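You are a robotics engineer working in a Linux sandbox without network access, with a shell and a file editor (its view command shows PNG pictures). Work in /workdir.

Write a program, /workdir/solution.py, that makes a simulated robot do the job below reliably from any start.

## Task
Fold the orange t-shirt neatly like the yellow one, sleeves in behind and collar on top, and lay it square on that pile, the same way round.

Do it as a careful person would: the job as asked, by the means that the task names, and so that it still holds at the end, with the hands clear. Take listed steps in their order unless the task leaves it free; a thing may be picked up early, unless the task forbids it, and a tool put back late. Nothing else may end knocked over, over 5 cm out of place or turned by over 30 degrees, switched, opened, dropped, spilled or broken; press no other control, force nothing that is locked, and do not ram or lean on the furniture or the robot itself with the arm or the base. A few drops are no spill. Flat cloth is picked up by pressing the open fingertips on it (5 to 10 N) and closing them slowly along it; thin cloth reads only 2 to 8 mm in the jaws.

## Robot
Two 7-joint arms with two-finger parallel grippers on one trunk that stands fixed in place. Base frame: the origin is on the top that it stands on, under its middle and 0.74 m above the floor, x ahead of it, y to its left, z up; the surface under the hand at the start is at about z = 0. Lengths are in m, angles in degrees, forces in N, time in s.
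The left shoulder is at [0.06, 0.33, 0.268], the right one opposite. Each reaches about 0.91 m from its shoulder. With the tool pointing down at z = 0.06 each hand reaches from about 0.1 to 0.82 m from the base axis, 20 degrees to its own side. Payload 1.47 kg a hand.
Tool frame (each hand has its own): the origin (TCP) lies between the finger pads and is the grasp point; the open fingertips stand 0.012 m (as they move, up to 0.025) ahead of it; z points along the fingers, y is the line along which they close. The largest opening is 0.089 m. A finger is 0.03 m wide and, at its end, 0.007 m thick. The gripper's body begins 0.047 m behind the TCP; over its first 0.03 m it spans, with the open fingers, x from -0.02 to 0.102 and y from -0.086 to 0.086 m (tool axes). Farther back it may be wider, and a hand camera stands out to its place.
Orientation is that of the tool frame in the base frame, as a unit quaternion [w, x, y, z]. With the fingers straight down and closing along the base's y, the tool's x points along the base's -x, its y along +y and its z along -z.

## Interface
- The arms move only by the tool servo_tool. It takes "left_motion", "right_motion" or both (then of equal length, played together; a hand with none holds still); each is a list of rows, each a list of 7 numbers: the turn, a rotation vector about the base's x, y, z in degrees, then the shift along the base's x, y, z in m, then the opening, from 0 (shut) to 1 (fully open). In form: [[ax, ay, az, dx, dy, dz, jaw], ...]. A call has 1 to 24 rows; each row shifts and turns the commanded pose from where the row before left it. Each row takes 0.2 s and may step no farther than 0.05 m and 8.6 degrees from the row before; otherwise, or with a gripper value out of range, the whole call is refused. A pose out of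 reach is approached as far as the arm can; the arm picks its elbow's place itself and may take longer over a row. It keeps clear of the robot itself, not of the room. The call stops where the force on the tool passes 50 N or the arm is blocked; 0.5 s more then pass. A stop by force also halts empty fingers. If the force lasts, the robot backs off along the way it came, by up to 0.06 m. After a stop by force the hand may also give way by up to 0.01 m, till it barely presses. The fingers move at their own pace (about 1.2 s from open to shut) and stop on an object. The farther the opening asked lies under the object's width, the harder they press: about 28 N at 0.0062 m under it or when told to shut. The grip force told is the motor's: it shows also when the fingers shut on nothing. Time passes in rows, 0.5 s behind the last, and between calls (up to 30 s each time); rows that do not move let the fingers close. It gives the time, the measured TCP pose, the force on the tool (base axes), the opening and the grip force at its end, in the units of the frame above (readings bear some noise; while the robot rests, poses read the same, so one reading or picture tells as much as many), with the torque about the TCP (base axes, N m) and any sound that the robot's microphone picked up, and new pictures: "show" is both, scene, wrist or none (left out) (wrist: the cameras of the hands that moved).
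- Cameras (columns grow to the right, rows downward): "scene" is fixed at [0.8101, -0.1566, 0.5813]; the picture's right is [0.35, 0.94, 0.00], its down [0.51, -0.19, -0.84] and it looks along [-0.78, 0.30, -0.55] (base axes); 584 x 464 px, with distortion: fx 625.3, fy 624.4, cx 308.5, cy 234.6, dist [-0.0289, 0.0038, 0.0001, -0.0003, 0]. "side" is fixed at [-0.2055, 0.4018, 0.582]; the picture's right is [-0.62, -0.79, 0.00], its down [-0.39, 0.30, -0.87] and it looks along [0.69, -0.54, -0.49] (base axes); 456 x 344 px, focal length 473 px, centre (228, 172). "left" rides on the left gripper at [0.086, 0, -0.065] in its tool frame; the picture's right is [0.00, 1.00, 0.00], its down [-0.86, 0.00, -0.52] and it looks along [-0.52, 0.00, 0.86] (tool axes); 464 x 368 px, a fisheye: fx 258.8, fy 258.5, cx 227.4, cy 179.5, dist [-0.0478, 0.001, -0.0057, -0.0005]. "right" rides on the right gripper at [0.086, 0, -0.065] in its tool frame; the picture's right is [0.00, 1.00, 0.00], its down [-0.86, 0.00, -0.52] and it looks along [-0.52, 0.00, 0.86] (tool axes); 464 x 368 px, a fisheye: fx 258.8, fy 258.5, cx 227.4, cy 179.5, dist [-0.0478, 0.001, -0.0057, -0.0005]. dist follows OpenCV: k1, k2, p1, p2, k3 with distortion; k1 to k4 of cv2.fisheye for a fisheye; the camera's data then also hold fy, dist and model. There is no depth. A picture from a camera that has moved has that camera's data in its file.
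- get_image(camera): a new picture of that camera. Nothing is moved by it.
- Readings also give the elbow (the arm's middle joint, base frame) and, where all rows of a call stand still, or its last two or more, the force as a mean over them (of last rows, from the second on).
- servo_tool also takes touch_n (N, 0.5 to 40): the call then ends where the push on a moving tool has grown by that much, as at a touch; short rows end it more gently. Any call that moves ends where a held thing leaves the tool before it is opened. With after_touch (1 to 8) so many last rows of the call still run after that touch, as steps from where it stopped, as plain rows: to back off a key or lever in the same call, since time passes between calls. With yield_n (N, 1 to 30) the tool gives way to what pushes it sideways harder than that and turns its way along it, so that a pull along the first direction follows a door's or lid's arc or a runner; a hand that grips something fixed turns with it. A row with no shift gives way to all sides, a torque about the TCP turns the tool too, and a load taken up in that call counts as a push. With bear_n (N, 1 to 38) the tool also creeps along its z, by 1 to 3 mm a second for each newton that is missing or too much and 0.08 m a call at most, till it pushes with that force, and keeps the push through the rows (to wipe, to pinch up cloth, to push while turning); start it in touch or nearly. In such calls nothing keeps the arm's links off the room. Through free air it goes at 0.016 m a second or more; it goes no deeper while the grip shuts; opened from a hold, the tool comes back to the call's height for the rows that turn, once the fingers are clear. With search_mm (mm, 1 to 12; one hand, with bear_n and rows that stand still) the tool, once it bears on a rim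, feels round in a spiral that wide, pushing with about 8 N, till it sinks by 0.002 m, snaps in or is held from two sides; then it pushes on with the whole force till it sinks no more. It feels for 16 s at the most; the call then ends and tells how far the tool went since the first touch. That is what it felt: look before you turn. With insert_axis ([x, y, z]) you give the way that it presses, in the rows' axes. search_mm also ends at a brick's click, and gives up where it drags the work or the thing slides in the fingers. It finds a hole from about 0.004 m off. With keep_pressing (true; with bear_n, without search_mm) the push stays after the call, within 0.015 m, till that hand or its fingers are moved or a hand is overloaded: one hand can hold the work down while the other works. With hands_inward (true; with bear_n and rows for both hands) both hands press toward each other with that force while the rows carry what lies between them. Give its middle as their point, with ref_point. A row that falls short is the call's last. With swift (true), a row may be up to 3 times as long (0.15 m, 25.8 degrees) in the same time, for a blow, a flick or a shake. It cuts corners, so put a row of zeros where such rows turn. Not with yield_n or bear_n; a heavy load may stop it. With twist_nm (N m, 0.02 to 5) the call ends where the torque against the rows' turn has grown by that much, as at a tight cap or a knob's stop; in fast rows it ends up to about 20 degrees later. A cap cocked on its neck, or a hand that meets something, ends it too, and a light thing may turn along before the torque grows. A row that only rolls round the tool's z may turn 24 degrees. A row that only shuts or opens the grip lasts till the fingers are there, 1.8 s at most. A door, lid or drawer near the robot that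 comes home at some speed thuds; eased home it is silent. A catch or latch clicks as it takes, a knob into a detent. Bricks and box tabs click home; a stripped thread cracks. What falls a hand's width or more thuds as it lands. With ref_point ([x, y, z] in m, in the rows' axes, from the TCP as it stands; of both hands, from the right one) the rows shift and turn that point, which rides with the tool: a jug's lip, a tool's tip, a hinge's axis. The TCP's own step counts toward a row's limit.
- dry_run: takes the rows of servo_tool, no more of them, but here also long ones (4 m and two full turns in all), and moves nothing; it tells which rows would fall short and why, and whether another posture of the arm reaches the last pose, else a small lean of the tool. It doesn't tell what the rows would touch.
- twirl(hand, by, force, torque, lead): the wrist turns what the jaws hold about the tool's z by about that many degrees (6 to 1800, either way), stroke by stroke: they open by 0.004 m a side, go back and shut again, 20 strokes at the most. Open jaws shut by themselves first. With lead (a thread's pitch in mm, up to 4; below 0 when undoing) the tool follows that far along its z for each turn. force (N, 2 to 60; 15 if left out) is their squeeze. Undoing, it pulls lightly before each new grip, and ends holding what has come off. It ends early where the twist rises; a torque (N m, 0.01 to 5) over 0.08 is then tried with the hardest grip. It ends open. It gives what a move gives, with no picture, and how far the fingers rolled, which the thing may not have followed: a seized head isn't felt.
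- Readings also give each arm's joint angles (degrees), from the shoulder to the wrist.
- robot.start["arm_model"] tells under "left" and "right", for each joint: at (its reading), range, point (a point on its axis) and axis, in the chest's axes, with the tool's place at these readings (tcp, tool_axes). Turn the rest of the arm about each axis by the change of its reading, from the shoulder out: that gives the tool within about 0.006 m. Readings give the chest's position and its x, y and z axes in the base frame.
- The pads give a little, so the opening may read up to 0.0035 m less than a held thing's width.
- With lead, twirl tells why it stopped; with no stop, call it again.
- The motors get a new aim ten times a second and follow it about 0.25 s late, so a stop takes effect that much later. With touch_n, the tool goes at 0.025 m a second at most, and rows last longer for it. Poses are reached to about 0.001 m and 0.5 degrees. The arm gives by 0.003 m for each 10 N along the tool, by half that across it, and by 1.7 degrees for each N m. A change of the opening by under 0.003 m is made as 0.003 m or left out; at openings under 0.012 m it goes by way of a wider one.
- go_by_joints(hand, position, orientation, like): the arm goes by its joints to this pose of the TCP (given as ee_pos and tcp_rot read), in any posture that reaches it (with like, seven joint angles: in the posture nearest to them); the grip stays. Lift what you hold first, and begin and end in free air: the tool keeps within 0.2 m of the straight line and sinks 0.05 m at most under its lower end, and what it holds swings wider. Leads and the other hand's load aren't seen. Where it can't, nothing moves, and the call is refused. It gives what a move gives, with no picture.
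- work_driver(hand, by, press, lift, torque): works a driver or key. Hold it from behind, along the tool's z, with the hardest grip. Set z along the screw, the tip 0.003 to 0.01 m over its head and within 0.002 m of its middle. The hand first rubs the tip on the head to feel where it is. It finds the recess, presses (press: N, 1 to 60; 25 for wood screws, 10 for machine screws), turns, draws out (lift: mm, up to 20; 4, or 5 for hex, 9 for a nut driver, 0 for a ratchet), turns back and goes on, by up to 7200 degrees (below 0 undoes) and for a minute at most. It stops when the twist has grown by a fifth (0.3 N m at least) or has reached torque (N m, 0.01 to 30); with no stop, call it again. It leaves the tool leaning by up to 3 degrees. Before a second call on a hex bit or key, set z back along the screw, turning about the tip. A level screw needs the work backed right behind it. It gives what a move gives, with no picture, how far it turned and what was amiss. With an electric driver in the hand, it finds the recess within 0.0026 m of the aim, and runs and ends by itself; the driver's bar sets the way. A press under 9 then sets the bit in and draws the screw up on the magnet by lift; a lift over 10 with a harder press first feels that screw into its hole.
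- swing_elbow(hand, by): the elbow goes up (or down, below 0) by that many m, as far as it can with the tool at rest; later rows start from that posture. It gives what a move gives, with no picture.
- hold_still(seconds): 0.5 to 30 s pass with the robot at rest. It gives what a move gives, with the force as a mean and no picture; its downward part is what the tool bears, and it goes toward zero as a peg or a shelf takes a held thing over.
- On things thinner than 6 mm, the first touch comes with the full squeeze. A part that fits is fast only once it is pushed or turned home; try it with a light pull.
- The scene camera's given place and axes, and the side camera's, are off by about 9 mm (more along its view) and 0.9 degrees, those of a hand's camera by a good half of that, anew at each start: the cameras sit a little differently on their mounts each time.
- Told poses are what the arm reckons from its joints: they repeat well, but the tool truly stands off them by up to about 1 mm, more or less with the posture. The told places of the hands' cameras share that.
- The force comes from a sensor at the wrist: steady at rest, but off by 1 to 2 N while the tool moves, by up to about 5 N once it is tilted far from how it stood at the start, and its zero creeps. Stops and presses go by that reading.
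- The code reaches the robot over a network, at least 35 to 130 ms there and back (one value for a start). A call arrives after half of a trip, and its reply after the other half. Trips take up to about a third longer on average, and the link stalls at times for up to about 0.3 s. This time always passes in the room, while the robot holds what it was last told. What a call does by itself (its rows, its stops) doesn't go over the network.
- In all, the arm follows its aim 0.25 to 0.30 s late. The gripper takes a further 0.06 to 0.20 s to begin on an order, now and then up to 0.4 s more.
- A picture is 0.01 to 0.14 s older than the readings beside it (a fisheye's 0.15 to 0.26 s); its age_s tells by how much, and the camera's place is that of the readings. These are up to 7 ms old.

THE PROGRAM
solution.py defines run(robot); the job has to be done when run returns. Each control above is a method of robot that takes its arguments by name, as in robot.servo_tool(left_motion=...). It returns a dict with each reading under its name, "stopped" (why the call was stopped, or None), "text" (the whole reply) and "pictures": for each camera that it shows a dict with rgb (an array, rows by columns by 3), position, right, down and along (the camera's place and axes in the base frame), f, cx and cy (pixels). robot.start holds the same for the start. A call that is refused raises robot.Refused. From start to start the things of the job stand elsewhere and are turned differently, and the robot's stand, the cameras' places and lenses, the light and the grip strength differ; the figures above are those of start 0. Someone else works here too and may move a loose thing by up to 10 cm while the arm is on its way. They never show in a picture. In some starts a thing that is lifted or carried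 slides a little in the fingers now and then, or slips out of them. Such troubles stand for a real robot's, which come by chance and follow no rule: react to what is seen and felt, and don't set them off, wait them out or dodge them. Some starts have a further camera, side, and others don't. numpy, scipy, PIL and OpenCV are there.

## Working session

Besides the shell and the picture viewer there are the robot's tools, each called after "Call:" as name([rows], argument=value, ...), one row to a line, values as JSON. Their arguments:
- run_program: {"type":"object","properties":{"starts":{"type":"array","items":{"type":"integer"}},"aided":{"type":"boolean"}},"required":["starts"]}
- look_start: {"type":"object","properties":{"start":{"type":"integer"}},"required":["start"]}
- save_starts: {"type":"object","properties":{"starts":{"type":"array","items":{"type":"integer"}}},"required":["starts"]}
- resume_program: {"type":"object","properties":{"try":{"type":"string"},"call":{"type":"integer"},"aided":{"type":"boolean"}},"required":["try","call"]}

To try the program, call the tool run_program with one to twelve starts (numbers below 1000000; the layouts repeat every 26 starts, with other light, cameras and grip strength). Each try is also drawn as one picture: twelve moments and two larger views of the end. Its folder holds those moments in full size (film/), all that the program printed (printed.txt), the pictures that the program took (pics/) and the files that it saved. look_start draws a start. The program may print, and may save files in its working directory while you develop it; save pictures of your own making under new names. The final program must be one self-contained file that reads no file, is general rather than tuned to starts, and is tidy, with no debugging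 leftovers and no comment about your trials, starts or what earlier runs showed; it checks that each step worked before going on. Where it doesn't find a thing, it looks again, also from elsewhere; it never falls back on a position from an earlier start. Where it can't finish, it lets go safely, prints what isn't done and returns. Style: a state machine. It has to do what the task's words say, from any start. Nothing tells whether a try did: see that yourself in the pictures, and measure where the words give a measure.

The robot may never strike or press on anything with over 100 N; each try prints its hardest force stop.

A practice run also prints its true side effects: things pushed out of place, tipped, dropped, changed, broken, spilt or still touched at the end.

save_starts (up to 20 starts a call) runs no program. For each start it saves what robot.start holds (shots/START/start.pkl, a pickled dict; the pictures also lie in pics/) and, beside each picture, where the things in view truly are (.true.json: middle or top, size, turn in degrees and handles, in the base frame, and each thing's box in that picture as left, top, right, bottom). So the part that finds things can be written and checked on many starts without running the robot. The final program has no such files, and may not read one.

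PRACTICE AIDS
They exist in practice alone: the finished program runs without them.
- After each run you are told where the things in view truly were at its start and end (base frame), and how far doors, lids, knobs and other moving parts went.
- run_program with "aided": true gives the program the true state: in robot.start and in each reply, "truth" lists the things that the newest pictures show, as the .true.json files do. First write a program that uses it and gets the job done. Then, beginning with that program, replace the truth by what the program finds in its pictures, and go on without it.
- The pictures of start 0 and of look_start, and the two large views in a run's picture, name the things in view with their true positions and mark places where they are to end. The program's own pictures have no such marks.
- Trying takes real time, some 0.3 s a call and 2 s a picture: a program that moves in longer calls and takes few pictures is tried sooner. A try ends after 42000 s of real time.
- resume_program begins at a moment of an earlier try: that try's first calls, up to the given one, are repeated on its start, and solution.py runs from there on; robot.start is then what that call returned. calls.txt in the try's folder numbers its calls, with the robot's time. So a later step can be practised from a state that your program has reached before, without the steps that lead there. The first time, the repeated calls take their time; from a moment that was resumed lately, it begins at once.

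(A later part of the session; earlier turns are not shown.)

```bash
cd /workdir; cat src/1_geometry.py src/2_model.py src/3_arms.py
```

```text
"""Spread the crumpled orange t-shirt, fold it like the yellow one and lay it on that pile.

A pose of a hand is [x, y, z, yaw, tilt_x, tilt_y]: the fingers point down, turned by yaw (at 0 the
camera is toward -x), and then swing toward the tilt vector by its length. A frame on the table is
[x, y, direction]; places in it are given across (to the left) and along. Metres and degrees.
"""
import itertools

import cv2
import numpy as np
from scipy import ndimage, optimize
from scipy.spatial.transform import Rotation


class Setback(Exception):
    """A step did not work; the job goes on from a fresh look."""


class OutOfReach(Setback):
    """The arms cannot make a move; nothing has been touched."""


# ------------------------------------------------------------------------------------ geometry

def norm(v):
    return np.linalg.norm(v, axis=-1)


def unit(v):
    return v / (norm(v)[..., None] + 1e-12)


def heading(angle):
    return np.stack([np.cos(np.radians(angle)), np.sin(np.radians(angle))], -1)


def bearing(v):
    return np.degrees(np.arctan2(v[..., 1], v[..., 0]))


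def wrap(angle, middle=0.0):
    return (angle - middle + 180) % 360 - 180 + middle


def between(a, b, count):
    return np.linspace(np.asarray(a, float), np.asarray(b, float), count)


def raised(pose, by):
    return pose + np.eye(pose.shape[-1])[2] * by


def on_table(frame, across, along):
    frame = np.asarray(frame, float)
    return (frame[..., :2] + np.asarray(across)[..., None] * heading(frame[..., 2] + 90)
            + np.asarray(along)[..., None] * heading(frame[..., 2]))


def in_frame(frame, xy):
    frame = np.asarray(frame, float)
    offset = xy - frame[..., :2]
    return (offset * heading(frame[..., 2] + 90)).sum(-1), (offset * heading(frame[..., 2])).sum(-1)


class Grid:
    """A raster over a part of the table, x down its rows and y along its columns."""

    def __init__(self, low, high, cell):
        self.low, self.cell = np.asarray(low, float), cell
        self.xy = np.stack(np.meshgrid(*(np.arange(a, b, cell) for a, b in zip(low, high)), indexing="ij"), -1)

    def read(self, field, xy):
        index = np.moveaxis((np.asarray(xy) - self.low) / self.cell, -1, 0)
        return ndimage.map_coordinates(field, index.reshape(2, -1), order=1, mode="nearest").reshape(index.shape[1:])

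    def distance(self, mask):
        """Distance to the mask, below zero inside it."""
        outside, inside = (cv2.distanceTransform(m.astype(np.uint8), cv2.DIST_L2, cv2.DIST_MASK_PRECISE)
                           for m in (~mask, mask))
        return np.clip(np.where(mask, 0.5 - inside, outside - 0.5) * self.cell, -1, 1)

    def grown(self, mask, by):
        return self.distance(mask) < by

    def opened(self, mask, by):
        return self.grown(self.grown(mask, -by), by) & mask


# ----------------------------------------------------------------------------- model of the arms

HANDS = ("left", "right")
SHOULDERS = np.array([[0.06, 0.33, 0.268], [0.06, -0.33, 0.268]])
UPPER_ARM, FOREARM, HAND_LENGTH, WRIST_OFFSET = 0.298, 0.351, 0.247, 0.076
LEAST_REACH, EASY_REACH = 0.13, 0.615  # from the shoulder to the wrist
LEAST_RADIUS = (0.1, 0.135)  # from the column under the shoulder to the fingers, if they lean at it or past it
WRIST_RANGE = ((-5.0, 343.0), (17.0, 365.0))  # of the yaw, counted from the hand's bearing at its shoulder
MOST_TWIST = 30.0
MOST_PITCH = 33.0
HAND_BALLS = np.array([  # x, y, z in the tool frame, and radius
    [0, 0, 0.002, 0.023], [0, 0.03, -0.05, 0.03], [0, -0.03, -0.05, 0.03],
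    [0, 0.02, -0.11, 0.04], [0, -0.02, -0.11, 0.04], [-0.042, 0, -0.11, 0.028],
    [0.088, 0, -0.068, 0.025], [0.055, 0, -0.11, 0.02], [0, 0, -0.17, 0.045], [0, 0, -0.24, 0.052]])
ARM_RADII = np.array([0.08, 0.075, 0.085, 0.09, 0.075])  # wrist, forearm twice, elbow, upper arm
RADII = np.r_[HAND_BALLS[:, 3], ARM_RADII]
BARE_RADII = np.r_[HAND_BALLS[:, 3], ARM_RADII - (0.018, 0.012, 0.01, 0, 0)]  # without what the arms keep between them
POST_BALLS = np.array([[0, 0, 0.03, 0.06]] + [[-0.01, 0, z, 0.035] for z in np.arange(0.1, 0.75, 0.06)])
COLUMN_BALLS = np.array([[[*s[:2], z, r] for z, r in ((0.04, 0.055), (0.12, 0.055), (0.2, 0.06), (0.28, 0.085))]
                         for s in SHOULDERS])
FINGERS_DOWN = Rotation.from_rotvec([0, np.pi, 0])
BLOCKED = 100.0


def attitude(poses):
    poses = np.atleast_2d(poses)
    lean = Rotation.from_rotvec(np.c_[poses[:, 5], -poses[:, 4], np.zeros(len(poses))], degrees=True)
    return lean * Rotation.from_rotvec(np.outer(poses[:, 3], [0, 0, 1]), degrees=True) * FINGERS_DOWN


def wrist_yaw(hand, xy, yaw):
    """The same yaw, counted so that it lies in the range of the wrist."""
    return wrap(yaw, bearing(xy - SHOULDERS[hand, :2]) + np.mean(WRIST_RANGE[hand]))


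def stance(hand, xy, z, yaw, tilt=0.0, level=0.0):
    """Poses at these places, leant and twisted no more than the arm needs to get there.

    At level 1 the hand leans only about its closing line, so that both fingertips meet the table.
    """
    xy = np.atleast_2d(xy)
    out = xy - SHOULDERS[hand, :2]
    radius, radial, rise = norm(out), unit(out), z - SHOULDERS[hand, 2]
    lever, skew = np.hypot(HAND_LENGTH, WRIST_OFFSET), np.arctan2(WRIST_OFFSET, HAND_LENGTH)
    span = np.hypot(radius, rise)
    stretch = (span ** 2 + lever ** 2 - EASY_REACH ** 2) / (2 * span * lever)
    least = np.degrees(np.arctan2(rise, radius) + np.arcsin(np.clip(stretch, -1, 1)) - skew)
    most = np.degrees(np.arcsin(np.clip((radius - 0.17) / lever, -1, 1)) - skew)
    tilt = tilt + np.zeros_like(xy)
    given = (tilt * radial).sum(-1)
    more = np.maximum(np.minimum(given, most), least) - given

    low, high = WRIST_RANGE[hand]
    turn = yaw - bearing(out)
    askew = wrap(2 * turn) / 2
    free = np.degrees(np.arccos(np.clip(abs(np.maximum(np.minimum(0, most), least)) / MOST_PITCH, 0, 1)))
    wanted = np.clip(turn - level * (askew - np.clip(askew, -free, free)), low + 12, high - 12)
    yaw = yaw + np.clip(wanted - turn, -MOST_TWIST, MOST_TWIST)

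    ahead = heading(yaw)
    share = (ahead * radial).sum(-1)
    pitch = np.clip((tilt * ahead).sum(-1) + more * share / np.maximum(share ** 2, 0.2), -MOST_PITCH, MOST_PITCH)
    level = np.reshape(level, (-1, 1))
    tilt = (1 - level) * (tilt + more[:, None] * radial) + level * pitch[:, None] * ahead
    return np.c_[xy, z + np.zeros(len(xy)), yaw, tilt]


def pair_stance(pairs, turns, level=0.0, tilt=0.0):
    """Poses of both hands for rows of [x, y, z, bearing from the right hand to the left, half their distance].

    The jaws close across the line between the hands; turns gives each hand's yaw from it in half turns.
    """
    pairs = np.atleast_2d(pairs)
    line = heading(pairs[:, 3])
    apart = np.interp(pairs[:, 4:], (0.075, 0.14), (11, 0))
    dodge = np.interp(pairs[:, 4:], (0.058, 0.09), (13, 0))
    faces_camera = (turns[1] == 1, turns[0] == 0)
    return np.stack([stance(hand, pairs[:, :2] + side * pairs[:, 4:] * line, pairs[:, 2], pairs[:, 3] + 180 * turns[hand],
                            tilt - side * (apart + dodge * faces_camera[hand]) * line, level)
                     for hand, side in enumerate((1, -1))], 1)


def distortion(poses):
    """How much the jaws are twisted from closing across the line between the hands."""
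    twists = wrap(2 * (poses[..., 3] - bearing(poses[:, :1, :2] - poses[:, 1:, :2]))) / 2
    return ((twists / 30) ** 2).sum(-1)


def pair_at(left, right, z):
    return np.stack([*np.moveaxis((left + right) / 2, -1, 0), np.full(left.shape[:-1], z),
                     wrap(bearing(left - right), 90), norm(left - right) / 2], -1)


def arm_balls(hand, poses):
    """Middles of the balls that cover the hand and the arm, and the distance from shoulder to wrist."""
    axes = attitude(poses).as_matrix()
    shoulder, along = SHOULDERS[hand], axes[:, :, 2]
    flange = poses[:, :3] - HAND_LENGTH * along
    back = unit((shoulder - poses[:, :3]) * [1, 1, 0])
    wrist = flange + WRIST_OFFSET * unit(back - along * (back * along).sum(-1, keepdims=True))
    span, way = norm(wrist - shoulder), unit(wrist - shoulder)
    foot = np.clip((span ** 2 + UPPER_ARM ** 2 - FOREARM ** 2) / (2 * span), -UPPER_ARM, UPPER_ARM)
    elbow = (shoulder + foot[:, None] * way
             + np.sqrt(UPPER_ARM ** 2 - foot ** 2)[:, None] * unit([0, 0, 1] - way * way[:, 2:]))
    arm = np.stack([wrist, (2 * wrist + elbow) / 3, (wrist + 2 * elbow) / 3, elbow, (elbow + shoulder) / 2], 1)
    grip = poses[:, None, :3] + HAND_BALLS[:, :3] @ axes.transpose(0, 2, 1)
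    return np.concatenate([grip, arm], 1).astype(np.float32), span


def ball_gaps(middles, radii, others, other_radii):
    squares = ((middles ** 2).sum(-1)[..., :, None] + (others ** 2).sum(-1)[..., None, :]
               - 2 * middles @ np.swapaxes(others, -1, -2))
    return np.sqrt(np.maximum(squares, 0)) - radii[:, None] - other_radii


def ball_gap(middles, radii, balls):
    return ball_gaps(middles, radii, balls[:, :3], balls[:, 3]).min((-1, -2))


def tightness(gap, ample, weight=1.0):
    """0 with ample room, the weight where the room ends, BLOCKED and more beyond that."""
    return weight * np.clip(1 - gap / ample, 0, 3) ** 2 + BLOCKED * (gap < 0) * (1 - np.maximum(gap / ample, -2))


def arm_strain(room, hand, poses):
    """How awkward these poses are for one arm, and its balls."""
    balls, span = arm_balls(hand, poses)
    low, high = WRIST_RANGE[hand]
    out = poses[:, :2] - SHOULDERS[hand, :2]
    turn = poses[:, 3] - bearing(out)
    least_radius = np.interp(abs((poses[:, 4:] * heading(bearing(out) + 90)).sum(-1)), (0, 15), LEAST_RADIUS)
    fixed = np.r_[POST_BALLS, COLUMN_BALLS[1 - hand]]
    column, count = COLUMN_BALLS[hand], len(HAND_BALLS)
    strain = (tightness(UPPER_ARM + FOREARM - 0.008 - span, 0.03) + tightness(span - LEAST_REACH, 0.05, 3)
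              + tightness(norm(out) - least_radius, 0.05, 3) + tightness(np.minimum(turn - low, high - turn), 30, 3)
              + tightness(ball_gap(balls, RADII, fixed) - 0.005, 0.06, 2)
              + tightness(ball_gap(balls[:, :count], RADII[:count], column) - 0.005, 0.04)
              + tightness(room.tall_gap(balls, BARE_RADII) - 0.005, 0.06, 2)
              + tightness(room.low_gap(balls, BARE_RADII), 0.01)
              + (norm(poses[:, 4:]) / np.interp(poses[:, 2], (0.04, 0.3), (30, 60))) ** 2)
    return strain, balls


def strain(room, poses):
    """How awkward these poses (rows by hands by 6) are for both arms together."""
    (left, left_balls), (right, right_balls) = (arm_strain(room, hand, poses[:, hand]) for hand in (0, 1))
    gaps, above_wrist = ball_gaps(left_balls, RADII, right_balls, RADII), len(HAND_BALLS) + 1
    elbow_room = np.minimum(gaps[:, above_wrist:].min((1, 2)), gaps[:, :, above_wrist:].min((1, 2)))
    return left + right + tightness(gaps.min((1, 2)), 0.04) + tightness(elbow_room - 0.015, 0.13, 10)


def burden(room, poses, care=0.0):
    """The strain of poses of any shape. Care is the weight given to keeping the cloth between the hands straight."""
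    parts = np.array_split(poses.reshape(-1, 2, 6), poses.size // 24000 + 1)
    return np.concatenate([strain(room, part) + care * distortion(part) for part in parts]).reshape(poses.shape[:-2])


def eased(room, legs, count, hands=(0, 1), level=0.0, fixed=0, care=0.0, rounds=14, samples=160):
    """Twist and lean the hands along each leg so that the arms have more room; give the legs and their worst burdens.

    The change passes through count evenly spaced knots, of which the first fixed ones stay as they are.
    """
    rows = np.arange(legs.shape[1])
    blend = np.maximum(1 - abs(np.linspace(0, count - 1, len(rows))[:, None] - np.arange(count)), 0)[:, fixed:]
    level = np.broadcast_to(level, len(rows))[:, None, None]
    free = np.isin((0, 1), hands)[:, None]

    def varied(changes, rows):
        poses = np.repeat(legs[:, None, rows], changes.shape[1], 1)
        poses[..., 3:] += np.einsum("nk,lskhc->lsnhc", blend[rows], changes * free)
        ahead = heading(poses[..., 3])
        pitch = np.clip((poses[..., 4:] * ahead).sum(-1, keepdims=True), -MOST_PITCH, MOST_PITCH)
        poses[..., 4:] += level[rows] * free * (pitch * ahead - poses[..., 4:])
        return poses

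    def costs(changes):
        burdens = burden(room, varied(changes, np.unique(np.linspace(0, rows[-1], 3 * count - 2).round().astype(int))), care)
        return burdens.max(-1) + burdens.mean(-1) + ((changes * free / [30, 60, 60]) ** 2).sum((3, 4)).mean(-1)

    random = np.random.default_rng(0)
    best = middle = np.zeros((len(legs), 1, count - fixed, 2, 3))
    spread = np.full_like(best, 18.0)
    for _ in range(rounds if costs(best).max() > 2 else 0):
        noise = random.standard_normal((samples, *best.shape[2:]))
        tries = np.concatenate([best, np.clip(middle + spread * noise, -45, 45)], 1)
        elite = np.take_along_axis(tries, np.argsort(costs(tries))[:, :samples // 10 + 2, None, None, None], 1)
        best, middle = elite[:, :1], elite.mean(1, keepdims=True)
        spread = 0.6 * elite.std(1, keepdims=True) + 0.4 * spread
    result = varied(best, rows)[:, 0]
    return result, burden(room, result, care).max(-1)


def eased_path(room, legs, levels, hands=(0, 1), start=None, care=0.0):
    """Ease legs one after another, each beginning as the one before ends; give them and the worst strain."""
    path, worst = [], 0.0
    for leg, level in zip(legs, levels):
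        if start is not None:
            leg = leg.copy()
            leg[..., 3:] += np.linspace(1, 0, len(leg))[:, None, None] * (start - leg[0])[:, 3:]
        (leg,), (most,) = eased(room, leg[None], *((2, hands, level, 0) if start is None else (3, hands, level, 1)), care)
        path.append(leg)
        worst, start = max(worst, most), leg[-1]
        if worst >= BLOCKED:
            break
    return path, worst


# ------------------------------------------------------------------------------- moving the arms

TIP = 0.025  # from the tool's origin to the ends of the fingers
FULL_OPENING = 0.089
EMPTY = 0.0009  # jaws that read less hold nothing
PARKED_JOINTS = (-32, 0, 118, 0, 94)  # the second to the sixth, with the elbow straight above the arm


class Arms:
    """Both arms. A leg is an array of poses, rows by hands by 6; a path is a list of legs."""

    def __init__(self, robot):
        self.robot = robot
        self.read(robot.start)
        self.jaws = np.minimum(self.widths / FULL_OPENING, 1.0)

    def read(self, reply):
        poses = []
        for hand, name in enumerate(HANDS):
            place = np.array(reply[name + "_ee_pos"], float)
            turned = Rotation.from_quat(np.roll(reply[name + "_tcp_rot"], -1))
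            along = turned.apply([0, 0, 1])
            tilt = unit(along[:2]) * np.degrees(np.arctan2(norm(along[:2]), -along[2]))
            yaw = bearing((attitude([0, 0, 0, 0, *tilt]).inv() * turned).apply([1, 0, 0])[0] * [1, -1, 1])
            wrist = (1 - 2 * hand) * reply[name + "_joint angles"][-1]
            yaw = wrap(yaw, bearing(place[:2] - SHOULDERS[hand, :2]) + 180 + wrist)
            poses.append([*place, yaw, *tilt])
        self.poses = np.array(poses)
        self.widths = np.array([reply[name + "_grip_width"] for name in HANDS])
        self.elbows = np.array([reply[name + "_elbow"] for name in HANDS])
        self.flipped = np.array([abs(reply[name + "_joint angles"][2]) > 100 for name in HANDS])
        self.reading = reply  #DEV

    def steps(self, path, stride, turn):
        """The path cut into even steps, beginning where the hands are."""
        cut = [self.poses]
        for leg in path:
            leg = np.concatenate([[cut[-1]], leg])
            change = np.diff(leg, axis=0)
            effort = np.maximum(norm(change[..., :3]) / stride, (abs(change[..., 3]) + norm(change[..., 4:])) / turn)
            done = np.r_[0, np.cumsum(effort.max(1) + 1e-9)]
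            marks = np.linspace(0, done[-1], int(done[-1]) + 2)[1:]
            cut.extend(np.stack([np.interp(marks, done, c) for c in leg.reshape(-1, 12).T], 1).reshape(-1, 2, 6))
        return np.array(cut)

    @staticmethod
    def motions(hands, poses, jaws):
        motions = {}
        for hand in hands:
            turned = attitude(poses[:, hand])
            motions[HANDS[hand] + "_motion"] = np.c_[(turned[1:] * turned[:-1].inv()).as_rotvec(degrees=True),
                                                     np.diff(poses[:, hand, :3], axis=0), jaws[:, hand]].tolist()
        return motions

    def send(self, hands, poses, jaws, **options):
        """Play the rows; tell why they stopped, or None."""
        for first in range(0, len(jaws), 24):
            rows = slice(first, first + 24)
            reply = self.robot.servo_tool(**self.motions(hands, poses[first:first + 25], jaws[rows]), **options)
            self.jaws[list(hands)] = jaws[rows][-1, list(hands)]
            self.read(reply)
            log_move(self, hands, poses[first:first + 25][-1], options)  #DEV
            if reply["stopped"]:
                return reply["stopped"]
        return None

    def move(self, path, jaw=None, hands=None, stride=0.045, **options):
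        poses = self.steps(path, stride, 24 if options.get("swift") else 8)
        if hands is None:
            hands = [hand for hand in (0, 1) if np.ptp(poses[:, hand] * [1, 1, 1, .002, .002, .002], 0).max() > 0.002]
        if not len(hands):
            return None
        jaws = np.tile(self.jaws if jaw is None else np.broadcast_to(jaw, 2), (len(poses) - 1, 1))
        return self.send(hands, poses, jaws, **options)

    def follow(self, path, **options):
        """Move, and make sure that the hands got to the end."""
        stopped = self.move(path, **options)
        if stopped or not self.at(path[-1][-1]):
            raise Setback(stopped or "a hand fell short")

    def at(self, poses):
        return norm(self.poses[:, :3] - poses[:, :3]).max() < 0.02

    def grip(self, hands, openings, **options):
        return self.send(hands, np.repeat(self.poses[None], len(openings) + 1, 0),
                         np.repeat(np.array(openings, float)[:, None], 2, 1), **options)

    def rise(self, z):
        high = self.poses.copy()
        high[:, 2] = np.maximum(high[:, 2], z)
        self.move([high[None]])

    def in_reach(self, path):
        """Ask the robot whether it could follow the path."""
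        for stride in (0.12, 0.2, 0.35, 1.0):
            poses = self.steps(path, stride, stride * 250)
            if len(poses) <= 25:
                break
        poses = poses[:25]
        hands = [hand for hand in (0, 1) if np.ptp(poses[:, hand], 0).max() > 0] or [0]
        try:
            reply = self.robot.dry_run(**self.motions(hands, poses, np.full((len(poses) - 1, 2), 0.4)))
        except self.robot.Refused:
            log("dry refused", __import__("sys").exc_info()[1])  #DEV
            return True
        log("dry", reply["text"]) if "fall short" in reply["text"] else None  #DEV
        return "fall short" not in reply["text"]

    @staticmethod
    def swing(start, end, height):
        """A path that lifts the hands, swings them round their shoulders and lowers them."""
        moving = [hand for hand in (0, 1) if abs(start[hand] - end[hand]).max() > 1e-6]
        legs = [np.repeat(poses[None], count, 0) for poses, count in ((start, 5), (start, 15), (end, 5))]
        for hand in moving:
            a, b = start[hand], end[hand]
            outs = np.array([a[:2], b[:2]]) - SHOULDERS[hand, :2]
            round_way = SHOULDERS[hand, :2] + between(*norm(outs), 15)[:, None] * heading(between(*bearing(outs), 15))
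            rest = between(a[2:], b[2:], 15)
            over = stance(hand, round_way, np.maximum(rest[:, 0], height), rest[:, 1], rest[:, 2:])
            for leg, poses in zip(legs, (between(a, over[0], 5), over, between(over[-1], b, 5))):
                leg[:, hand] = poses
        return [leg for leg in legs if np.ptp(leg, 0).max() > 1e-3]

    def routes(self, room, end):
        """Ways for the empty hands to these poses, the least awkward first."""
        start = self.poses
        ways = [[start, end], [start, np.array([end[0], start[1]]), end], [start, np.array([start[0], end[1]]), end]]
        for hand in (0, 1):
            one, two = start.copy(), end.copy()
            one[hand] = two[hand] = parking(room, hand)[0]
            ways += [[start, one, two, end], [start, one, end]]
        found = {}
        for way, height in itertools.product(ways, (0.16, 0.36)):
            path = [leg for a, b in zip(way, way[1:]) for leg in self.swing(a, b, height)] or [end[None]]
            cost = strain(room, np.concatenate(path))
            freed = np.argmax(cost < BLOCKED)
            if freed <= 8 and cost[:freed + 1].max() < cost[0] + 5 and cost[freed:].max() < BLOCKED:
                found[round(cost[freed:].max() + cost[freed:].mean() + 0.15 * len(path), 3)] = path
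        return [found[cost] for cost in sorted(found)]

    def part(self, room):
        """Draw each hand a little way toward its own side, by whichever way is free."""
        for hand in np.argsort(self.poses[:, 1] * (1, -1)):
            homeward = bearing(parking(room, hand)[0, :2] - self.poses[hand, :2])
            ends = np.repeat(self.poses[None], 10, 0)
            ends[:, hand, :2] += 0.1 * heading(homeward + np.repeat((0, 40, -40, 80, -80), 2))
            ends[:, hand, 2] = np.maximum(ends[:, hand, 2], np.tile((0.12, 0.22), 5))
            cost = strain(room, ends)
            for index in np.argsort(cost)[:4]:
                if cost[index] < max(BLOCKED, strain(room, self.poses[None])[0]) and self.in_reach([ends[[index]]]):
                    if not self.move([ends[[index]]]):
                        break

    def travel(self, room, end, jaw=None):
        """Bring the empty hands to these poses."""
        if strain(room, end[None])[0] >= BLOCKED:
            raise Setback("no room for the hands there")
        for _ in range(4):
            path = next(filter(self.in_reach, self.routes(room, end)[:4]), None)
            if path is not None:
                self.move([part for leg in path for part in (leg, leg[-1:])], jaw, (0, 1), stride=0.1, swift=True)
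                if self.at(end):
                    return
            log("part")  #DEV
            self.part(room)
        raise Setback("no free way for the hands")

    def get_ready(self, room, poses, most_turn, most_stray):
        """If a wrist has far to turn for these poses or an elbow has strayed, park the arms and set their joints."""
        turns = np.clip(wrist_turns(poses), 20, 340)
        elbows = [arm_balls(hand, self.poses[[hand]])[0][0, -2] for hand in (0, 1)]

        def amiss():
            return (abs(turns - wrist_turns(self.poses)) > most_turn) | self.flipped

        if not (amiss() | (norm(self.elbows - elbows) > most_stray)).any():
            return
        parked = np.array([parking(room, hand)[0] for hand in (0, 1)])
        bearings = bearing(parked[:, :2] - SHOULDERS[:, :2])
        parked[:, 3] = bearings + np.clip(wrist_turns(self.poses), 40, 320)
        self.travel(room, parked)
        parked[:, 3] = bearings + turns
        for hand, side in enumerate((1, -1)):
            if amiss()[hand] or norm(self.elbows[hand] - arm_balls(hand, parked[[hand]])[0][0, -2]) > most_stray:
                try:
                    self.read(self.robot.go_by_joints(
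                        hand=HANDS[hand], position=parked[hand, :3].tolist(),
                        orientation=np.roll(attitude(parked[hand]).as_quat()[0], 1).tolist(),
                        like=[-side * bearings[hand], *PARKED_JOINTS, side * (turns[hand] - 180)]))
                    log_move(self, [hand], parked, ["joints"])  #DEV
                except self.robot.Refused:
                    log("joints refused", __import__("sys").exc_info()[1])  #DEV
                    continue


def wrist_turns(poses):
    return poses[:, 3] - bearing(poses[:, :2] - SHOULDERS[:, :2])


def parking(room, hand):
    """Poses that keep a hand out of the way, the easiest first."""
    side = 1 - 2 * hand
    angles = side * np.array([35.0, 55.0, 15.0, 75.0])
    poses = stance(hand, SHOULDERS[hand, :2] + 0.3 * heading(angles), 0.4, angles + 180)
    cost = arm_strain(room, hand, poses)[0] + 0.01 * np.arange(len(poses))
    return poses[np.argsort(cost)]
```

```bash
cd /workdir; cat src/4_sight.py src/5_shirt.py
```

```text
# ---------------------------------------------------------------------------------------- seeing

EYE_HEIGHT = 0.58
EYE_PITCH = 17.0  # at this lean the part of the picture that the fingers leave free looks straight down
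EYE_PLACE = np.array([0.086, 0.0, -0.065])
FINGER_OUTLINE = np.array([[0.2, 0.11], [0.56, 0.11], [0.9, 0.6], [0.9, 0.9], [0.0, 0.9], [0.0, 0.55], [0.22, 0.55]])


def eye_pose(hand, xy, turn=180.0, height=EYE_HEIGHT):
    """The pose that holds the hand's camera over a point, or as near to it as the arm allows."""
    out = xy - SHOULDERS[hand, :2]
    yaw = bearing(out) + turn
    pose = np.array([0, 0, 0, yaw, *(-EYE_PITCH * heading(yaw))])
    eye = SHOULDERS[hand, :2] + unit(out) * np.clip(norm(out), 0.36, 0.64)
    place = np.r_[eye, height] - attitude(pose).apply(EYE_PLACE)[0]
    return stance(hand, place[:2], place[2], yaw, pose[4:])[0]


class View:
    """A picture from a hand's camera, with its colours taken relative to the table's."""

    def __init__(self, picture, trim=(0.0, 0.0)):
        self.picture = picture
        self.eye = np.array(picture["position"], float)
        self.axes = self.trimmed_axes(trim)

        rgb = np.log(cv2.GaussianBlur(picture["rgb"].astype(np.float32), (0, 0), 0.7) + 8)
        rows, columns = np.indices(rgb.shape[:2])
        radius = np.hypot(columns - picture["cx"], rows - picture["cy"]) / picture["f"]
        clear = (radius < 0.95).astype(np.uint8)
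        for side in (1, -1):
            corners = FINGER_OUTLINE * [side, 1] * picture["f"] + [picture["cx"], picture["cy"]]
            cv2.fillPoly(clear, [corners.astype(np.int32)], 0)
        colour = rgb[..., :2] - rgb[..., 1:]
        warmth = colour.sum(-1)
        low, high = np.percentile(warmth[(clear > 0) & (radius < 0.7)], (8, 30))
        table = np.median(colour[(clear > 0) & (warmth >= low) & (warmth <= high)], 0)
        self.layers = np.dstack([colour - table, clear]).astype(np.float32)

    def trimmed_axes(self, trim):
        told = np.array([self.picture[name] for name in ("right", "down", "along")], float)
        return Rotation.from_rotvec([*trim, 0], degrees=True).as_matrix() @ told

    def pixels(self, points):
        x, y, z = np.moveaxis((points - self.eye) @ self.axes.T, -1, 0)
        off_axis = np.hypot(x, y) + 1e-9
        angle = np.minimum(np.arctan2(off_axis, z), 1.5)
        scale = angle * np.polyval([*self.picture["dist"][3::-1], 1], angle ** 2) / off_axis
        return (self.picture["cx"] + self.picture["f"] * x * scale, self.picture["cy"] + self.picture["fy"] * y * scale)

    def from_above(self, grid, z):
        """What the picture shows of the cells of a level plane."""
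        columns, rows = self.pixels(np.dstack([grid.xy, np.full(grid.xy.shape[:2], z)]))
        return Colours(cv2.remap(self.layers, columns.astype(np.float32), rows.astype(np.float32), cv2.INTER_LINEAR))


class Colours:
    """Masks from the logarithms of red over green and of green over blue, which are 0 on the table."""

    def __init__(self, layers):
        self.layers = layers
        red, green, clear = np.moveaxis(layers, -1, 0)
        self.warmth = warmth = red + green
        self.seen = clear > 0.99
        self.table = self.seen & (abs(warmth) < 0.2) & (abs(red) < 0.17) & (abs(green) < 0.12)
        self.orange = self.seen & (warmth > 0.85) & (red > 0.4 * warmth) & (red < 0.68 * warmth)
        self.yellow = self.seen & (warmth > 0.62) & (red > 0.17 * warmth) & (red < 0.35 * warmth)
        self.green = self.seen & (green > 0.25) & (red < 0.3 * green - 0.02)
        self.warm = self.seen & (warmth > 0.58) & (red > 0.36 * warmth)

    def completed(self, other):
        return Colours(np.where(self.seen[..., None], self.layers, other.layers))


def camera_trim(views, grid, known):
    """The small turn of a camera at which its pictures, taken as it turned on the spot, agree best."""
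    shared = known & grid.grown(np.all([view.from_above(grid, 0.015).seen for view in views], 0), -0.03)

    def mismatch(trim):
        maps = []
        for view in views:
            view.axes = view.trimmed_axes(trim)
            maps.append(cv2.GaussianBlur(np.clip(view.from_above(grid, 0.015).warmth, 0.35, 0.8), (0, 0), 1.5)[shared])
        return np.var(maps, 0).sum()

    found = optimize.minimize(mismatch, np.zeros(2), method="Nelder-Mead",
                              options={"initial_simplex": [[0, 0], [0.6, 0], [0, 0.6]], "xatol": 0.02, "fatol": 1.0})
    return found.x if norm(found.x) < 3 else np.zeros(2)


def largest(mask, weights=None):
    labels, count = ndimage.label(mask)
    if not count:
        return mask
    sizes = ndimage.sum(mask if weights is None else weights, labels, range(1, count + 1))
    return (labels == 1 + np.argmax(sizes)) & (sizes.max() > 0)


def shirt_mask(grid, colours, allowed):
    """The cells of the orange shirt, its print included."""
    core = grid.opened(colours.orange & allowed, 0.004)
    cloth = grid.opened(colours.warm & allowed, 0.006) | core | (colours.green & allowed)
    cloth = grid.grown(grid.grown(cloth, 0.003), -0.002)
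    cloth = ndimage.binary_fill_holes(largest(cloth, core))
    rim = grid.grown(cloth, 0.006) & (colours.warm | colours.green)
    return grid.opened(ndimage.binary_fill_holes(grid.grown(cloth, -0.003) | rim), 0.003)


def yellow_mask(grid, colours, allowed):
    return grid.grown(ndimage.binary_fill_holes(largest(grid.opened(colours.yellow & allowed, 0.004))), 0.002)


class Room:
    """A map of the table: where it is free, where tall things stand, where the shirt and the pile lie."""

    TALL = 0.28  # what is not table, shirt or pile is taken to be this tall
    grid = Grid((-0.1, -0.9), (0.95, 0.9), 0.005)

    def __init__(self, views=(), known_pile=None):
        grid = self.grid
        self.pile_top, self.pile_covered = known_pile.top if known_pile else 0.05, False
        self.tall = self.low = self.floor = np.zeros(grid.xy.shape[:2], np.float32)
        self.shirt = self.pile = self.allowed = np.zeros(grid.xy.shape[:2], bool)
        if not views:
            return
        level = [view.from_above(grid, 0.0) for view in views]
        raised = [view.from_above(grid, 0.02) for view in views]
        free = grid.opened(np.any([c.table for c in level], 0), 0.008)
        free = largest(free)
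        top = np.zeros(free.shape, np.uint8)
        if free.any():
            cv2.fillConvexPoly(top, cv2.convexHull(np.argwhere(free)[:, ::-1].astype(np.int32)), 1)
        inner = grid.grown(top > 0, -0.01) & ~grid.grown(free, -0.01)

        def agreed(masks):
            return inner & (np.sum(masks, 0) >= np.maximum(0.45 * np.sum([c.seen for c in raised], 0), 1))

        robot = np.min([norm(grid.xy - place) for place in (*SHOULDERS[:, :2], (0, 0))], 0) - 0.065
        self.shirt = ndimage.binary_fill_holes(largest(grid.opened(
            agreed([c.orange | c.green for c in raised]), 0.008), agreed([c.orange for c in raised])))
        self.pile = ndimage.binary_fill_holes(largest(grid.opened(agreed([c.yellow for c in raised]), 0.008)))
        if known_pile:
            outside = known_pile.outside(grid.xy)
            self.pile_covered = outside[self.shirt].min(initial=1) < 0.005 and outside[self.pile].max(initial=0) < 0.035
            self.pile = outside < 0 if self.pile_covered else self.pile
        near_pile = grid.grown(self.pile, 0.045) & ~free & ~self.shirt
        near_shirt = grid.grown(self.shirt, 0.025) & ~near_pile
        other = grid.opened(~(free | near_pile | near_shirt | self.shirt), 0.007) | (robot < 0)
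        tall = other & (robot > 0.07) & (grid.xy[..., 0] > 0.1)
        self.tall = grid.distance(grid.opened(tall, 0.007))
        self.low = grid.distance(self.pile | grid.opened(near_pile, 0.007))
        self.floor = np.minimum(grid.distance(other), self.low)
        self.allowed = grid.grown(top > 0, 0.01) & ~grid.grown(other, -0.01)

    def add_pile(self, pile):
        self.pile_top, self.low = pile.top, np.minimum(self.low, pile.outside(self.grid.xy) - 0.004).astype(np.float32)

    def gap(self, field, height, balls, radii):
        aside = np.maximum(self.grid.read(field, balls[..., :2]), 0)
        return (np.hypot(aside, np.maximum(balls[..., 2] - height, 0)) - radii).min(-1)

    def tall_gap(self, balls, radii):
        return self.gap(self.tall, self.TALL, balls, radii)

    def low_gap(self, balls, radii):
        over_table = (balls[..., 2] - radii)[..., 1:].min(-1) - 0.008  # the first ball is the fingertips
        return np.minimum(self.gap(self.low, self.pile_top, balls, radii), over_table)

    def height(self, places):
        """How high the ground may be under the fingers at these places."""
        return self.pile_top * (self.grid.read(self.low, places).min() < 0.03)

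    def middle(self, mask):
        return self.grid.xy[mask].mean(0)


# ------------------------------------------------------------------------ the shape of the shirt

# The flat shirt, across and along from the middle of its hem. Only the half to the left is listed.
BODY_HALF, BODY_LENGTH = 0.156, 0.42
EDGES = {"hem": [(0, 0), (BODY_HALF, 0)],
         "side": [(BODY_HALF, 0), (BODY_HALF, 0.22)],
         "shoulder": [(0.143, 0.372), (0.062, 0.403)],
         "neck": [(0.062, 0.403), (0.05, BODY_LENGTH), (0.03, 0.409), (0, 0.405)]}
BODY = [(BODY_HALF, 0), (BODY_HALF, 0.366), (0.062, 0.403), (0.05, BODY_LENGTH), (0.03, 0.409)]
SLEEVE = [(BODY_HALF, 0.2), (0.255, 0.2), (0.255, 0.33), (BODY_HALF, 0.38)]  # wherever it may droop to


def outline():
    """Points along the edges that a flat shirt shows, with their outward normals and names."""
    points, normals, names = [], [], []
    for (name, corners), side in itertools.product(EDGES.items(), (1, -1)):
        for a, b in zip(np.array(corners), np.array(corners[1:])):
            count = int(round(norm(b - a) / 0.011))
            points += [(a + (b - a) * (k + 0.5) / count) * [side, 1] for k in range(count)]
            normals += [unit(b - a)[::-1] * [side, -1]] * count
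            names += [name + "+-"[side < 0]] * count
    return np.array(points), np.array(normals), np.array(names)


class Pattern:
    grid = Grid((-0.4, -0.2), (0.4, 0.6), 0.004)
    points, normals, names = outline()

    def __init__(self):
        self.body = self.grid.distance(self.filled([BODY + [(-a, b) for a, b in BODY[::-1]]]))
        self.sleeves = self.grid.distance(self.filled([SLEEVE, [(-a, b) for a, b in SLEEVE]]))
        self.whole = np.minimum(self.body, self.sleeves)
        self.area = (self.body < 0).sum() * self.grid.cell ** 2

    def filled(self, polygons):
        image = np.zeros(self.grid.xy.shape[:2], np.uint8)
        for corners in polygons:
            cells = np.round((np.array(corners) - self.grid.low) / self.grid.cell)
            cv2.fillPoly(image, [cells[:, ::-1].astype(np.int32)], 1)
        return image > 0


PATTERN = Pattern()


class Outline:
    """The shirt as seen from above."""

    def __init__(self, grid, mask, green):
        self.grid, self.mask = grid, mask
        self.cells = grid.xy[mask]
        self.middle = self.cells.mean(0)
        self.area = len(self.cells) * grid.cell ** 2
        self.print_cells = grid.xy[mask & grid.opened(green, 0.003)]
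        self.shows_print = len(self.print_cells) * grid.cell ** 2 > 4e-4
        self.depth = grid.distance(mask)
        self.slope = unit(np.stack(np.gradient(cv2.GaussianBlur(self.depth, (0, 0), 0.004 / grid.cell)), -1))
        self.rim = self.cells[self.depth[mask] > -grid.cell]

    def matches(self, frames, slack, scale=(1, 1)):
        """For each frame and each point of the pattern's edges, how well the outline follows it."""
        frames = np.atleast_2d(frames)[:, None]
        xy = on_table(frames, *(PATTERN.points * scale).T)
        normals = on_table(frames * [0, 0, 1], *PATTERN.normals.T)
        facing = sum(self.grid.read(self.slope[..., k], xy) * normals[..., k] for k in (0, 1))
        return np.exp(-(self.grid.read(self.depth, xy) / slack) ** 2) * np.clip(facing, 0, 1) ** 4

    def score(self, frames, slack, scale=(1, 1), folded=()):
        """How well the pattern's edges show, but for its folded sides, less the share of cloth that lies off it."""
        cells = self.cells[::len(self.cells) // 211 + 1]
        places = np.stack(in_frame(np.atleast_2d(frames)[:, None], cells), -1) / scale
        outside = np.clip(PATTERN.grid.read(PATTERN.whole, places) / 0.015, 0, 1).mean(-1)
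        showing = (np.outer(folded, PATTERN.points[:, 0]) < 0.07).all(0)
        return self.matches(frames, slack, scale)[:, showing].mean(-1) - 1.5 * outside

    def refined(self, frame, scale=(1, 1), folded=()):
        """The best fit near a frame; as the cloth may be a little stretched or gathered, its scale may vary."""
        def varied(step):
            return frame + step[:3] * (0.01, 0.01, 3.0), np.clip(scale + 0.02 * step[3:], (0.94, 0.92), (1.04, 1.06))

        def misfit(step):
            moved, scaled = varied(step)
            return (0.05 if folded else 0.002) * (step[3:] ** 2).sum() - self.score(moved, 0.012, scaled, folded)[0]

        found = optimize.minimize(misfit, np.zeros(5), method="Nelder-Mead",
                                  options={"initial_simplex": np.r_[np.zeros((1, 5)), np.eye(5)], "xatol": 0.05})
        return Fit(self, *varied(found.x), -found.fun)

    def fit(self, expected=None):
        """The pattern as it best covers the outline; a fit in about the expected direction is favoured."""
        def favour(direction):
            return 0.2 * (expected is not None and abs(wrap(direction - expected)) < 45)

        shifts = np.mgrid[-0.06:0.061:0.015, -0.06:0.061:0.015].reshape(2, -1).T
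        rough = []
        for direction in range(0, 360, 6):
            frames = np.c_[self.middle + shifts - 0.215 * heading(direction), np.full(len(shifts), direction)]
            scores = self.score(frames, 0.018) + favour(direction)
            rough.append((scores.max(), *frames[np.argmax(scores)]))
        rough = np.array(rough)
        peaks = rough[(rough[:, 0] >= np.roll(rough[:, 0], 1)) & (rough[:, 0] >= np.roll(rough[:, 0], -1))]
        fits = [self.refined(peak[1:]) for peak in peaks[np.argsort(-peaks[:, 0])[:3]]]
        return max(fits, key=lambda fit: fit.score + favour(fit.frame[2]))

    def tip(self, direction, cells=None):
        """The farthest point of the outline in a direction."""
        cells = self.rim if cells is None else cells
        far = cells @ unit(np.asarray(direction))
        return cells[far > far.max() - 0.003].mean(0)

    def inside(self, xy, depth, within=0.03):
        """The nearest place to xy that lies so deep in the cloth."""
        for wanted in (depth, 0.6 * depth, 0):
            cells = self.cells[self.depth[self.mask] <= -wanted]
            if len(cells) and (norm(cells - xy).min() < within + wanted or not wanted):
                return cells[np.argmin(norm(cells - xy))]

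    def reach(self, frame, side, low, high):
        """How far the cloth reaches out to this side of the frame, between two places along it."""
        across, along = in_frame(frame, self.rim)
        return (side * across)[(along > low) & (along < high)].max(initial=0) + self.grid.cell / 2

    def notches(self):
        """The cells that lie in the hollows of the outline."""
        hull = np.zeros(self.mask.shape, np.uint8)
        cv2.fillConvexPoly(hull, cv2.convexHull(np.argwhere(self.mask)[:, ::-1].astype(np.int32)), 1)
        return self.grid.xy[(hull > 0) & (self.depth > 0.002)]

    def corners(self):
        """The tips that stand out from the outline."""
        hull = cv2.approxPolyDP(cv2.convexHull(self.rim.astype(np.float32)), 0.012, True)
        return hull[:, 0].astype(float)


class Fit:
    """The pattern laid over an outline, and how well its parts agree."""

    def __init__(self, shape, frame, scale, score):
        self.frame, self.scale, self.score = frame, scale, score
        matches = shape.matches(frame, 0.012, scale)[0]
        self.parts = {name: matches[PATTERN.names == name].mean() for name in set(PATTERN.names)}
        places = np.stack(in_frame(frame, shape.cells), -1) / scale
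        body = PATTERN.grid.read(PATTERN.body, places)
        self.cover = (body < 0).sum() * shape.grid.cell ** 2 / (PATTERN.area * np.prod(scale))
        sleeve = (body > 0.006) & (PATTERN.grid.read(PATTERN.sleeves, places) < 0)
        self.sleeves = [(sleeve & (side * places[:, 0] > 0)).sum() * shape.grid.cell ** 2 for side in (1, -1)]

    def is_flat(self, least_score):
        return self.score > least_score and self.cover > 0.95 and min(self.sleeves) > 8e-4 and self.scale[1] > 0.995

    def shows_hem(self):
        return self.score > 0.45 and all(self.parts["hem" + side] > 0.65 and self.parts["side" + side] > 0.3
                                         for side in "+-")


class Box:
    """The rectangle that a folded shape fills. Its frame lies in the middle of the near end."""

    def __init__(self, shape, direction, spread=15):
        rim = shape.rim - shape.middle
        normals = np.stack([shape.grid.read(shape.slope[..., k], shape.rim) for k in (0, 1)], -1)

        def sides(angle):
            ways = heading(angle + np.array([0, 90, 180, 270]))
            reach, facing = rim @ ways.T, normals @ ways.T > 0.8
            edges = np.array([np.median(r[f]) if f.any() else r.max() for r, f in zip(reach.T, facing.T)])
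            return edges + shape.grid.cell / 2, reach - edges

        angle = min(direction + np.arange(-spread, spread + 0.1, 0.5), key=lambda a: abs(sides(a)[1].max(1)).mean())
        (far, left, near, right), beyond = sides(angle)
        self.frame = np.r_[on_table([*shape.middle, angle], (left - right) / 2, -near), angle]
        self.width, self.length = left + right, far + near
        self.middle = on_table(self.frame, 0, self.length / 2)
        self.proud = beyond.max(0)  # how far anything stands out at the far end, left, near end and right
        self.fill = shape.area / (self.width * self.length)

    def bounds(self):
        """Frame, width and length of the rectangle that takes in all that stands out."""
        far, left, near, right = self.proud
        return (np.r_[on_table(self.frame, (left - right) / 2, -near), self.frame[2]],
                self.width + left + right, self.length + far + near)
```

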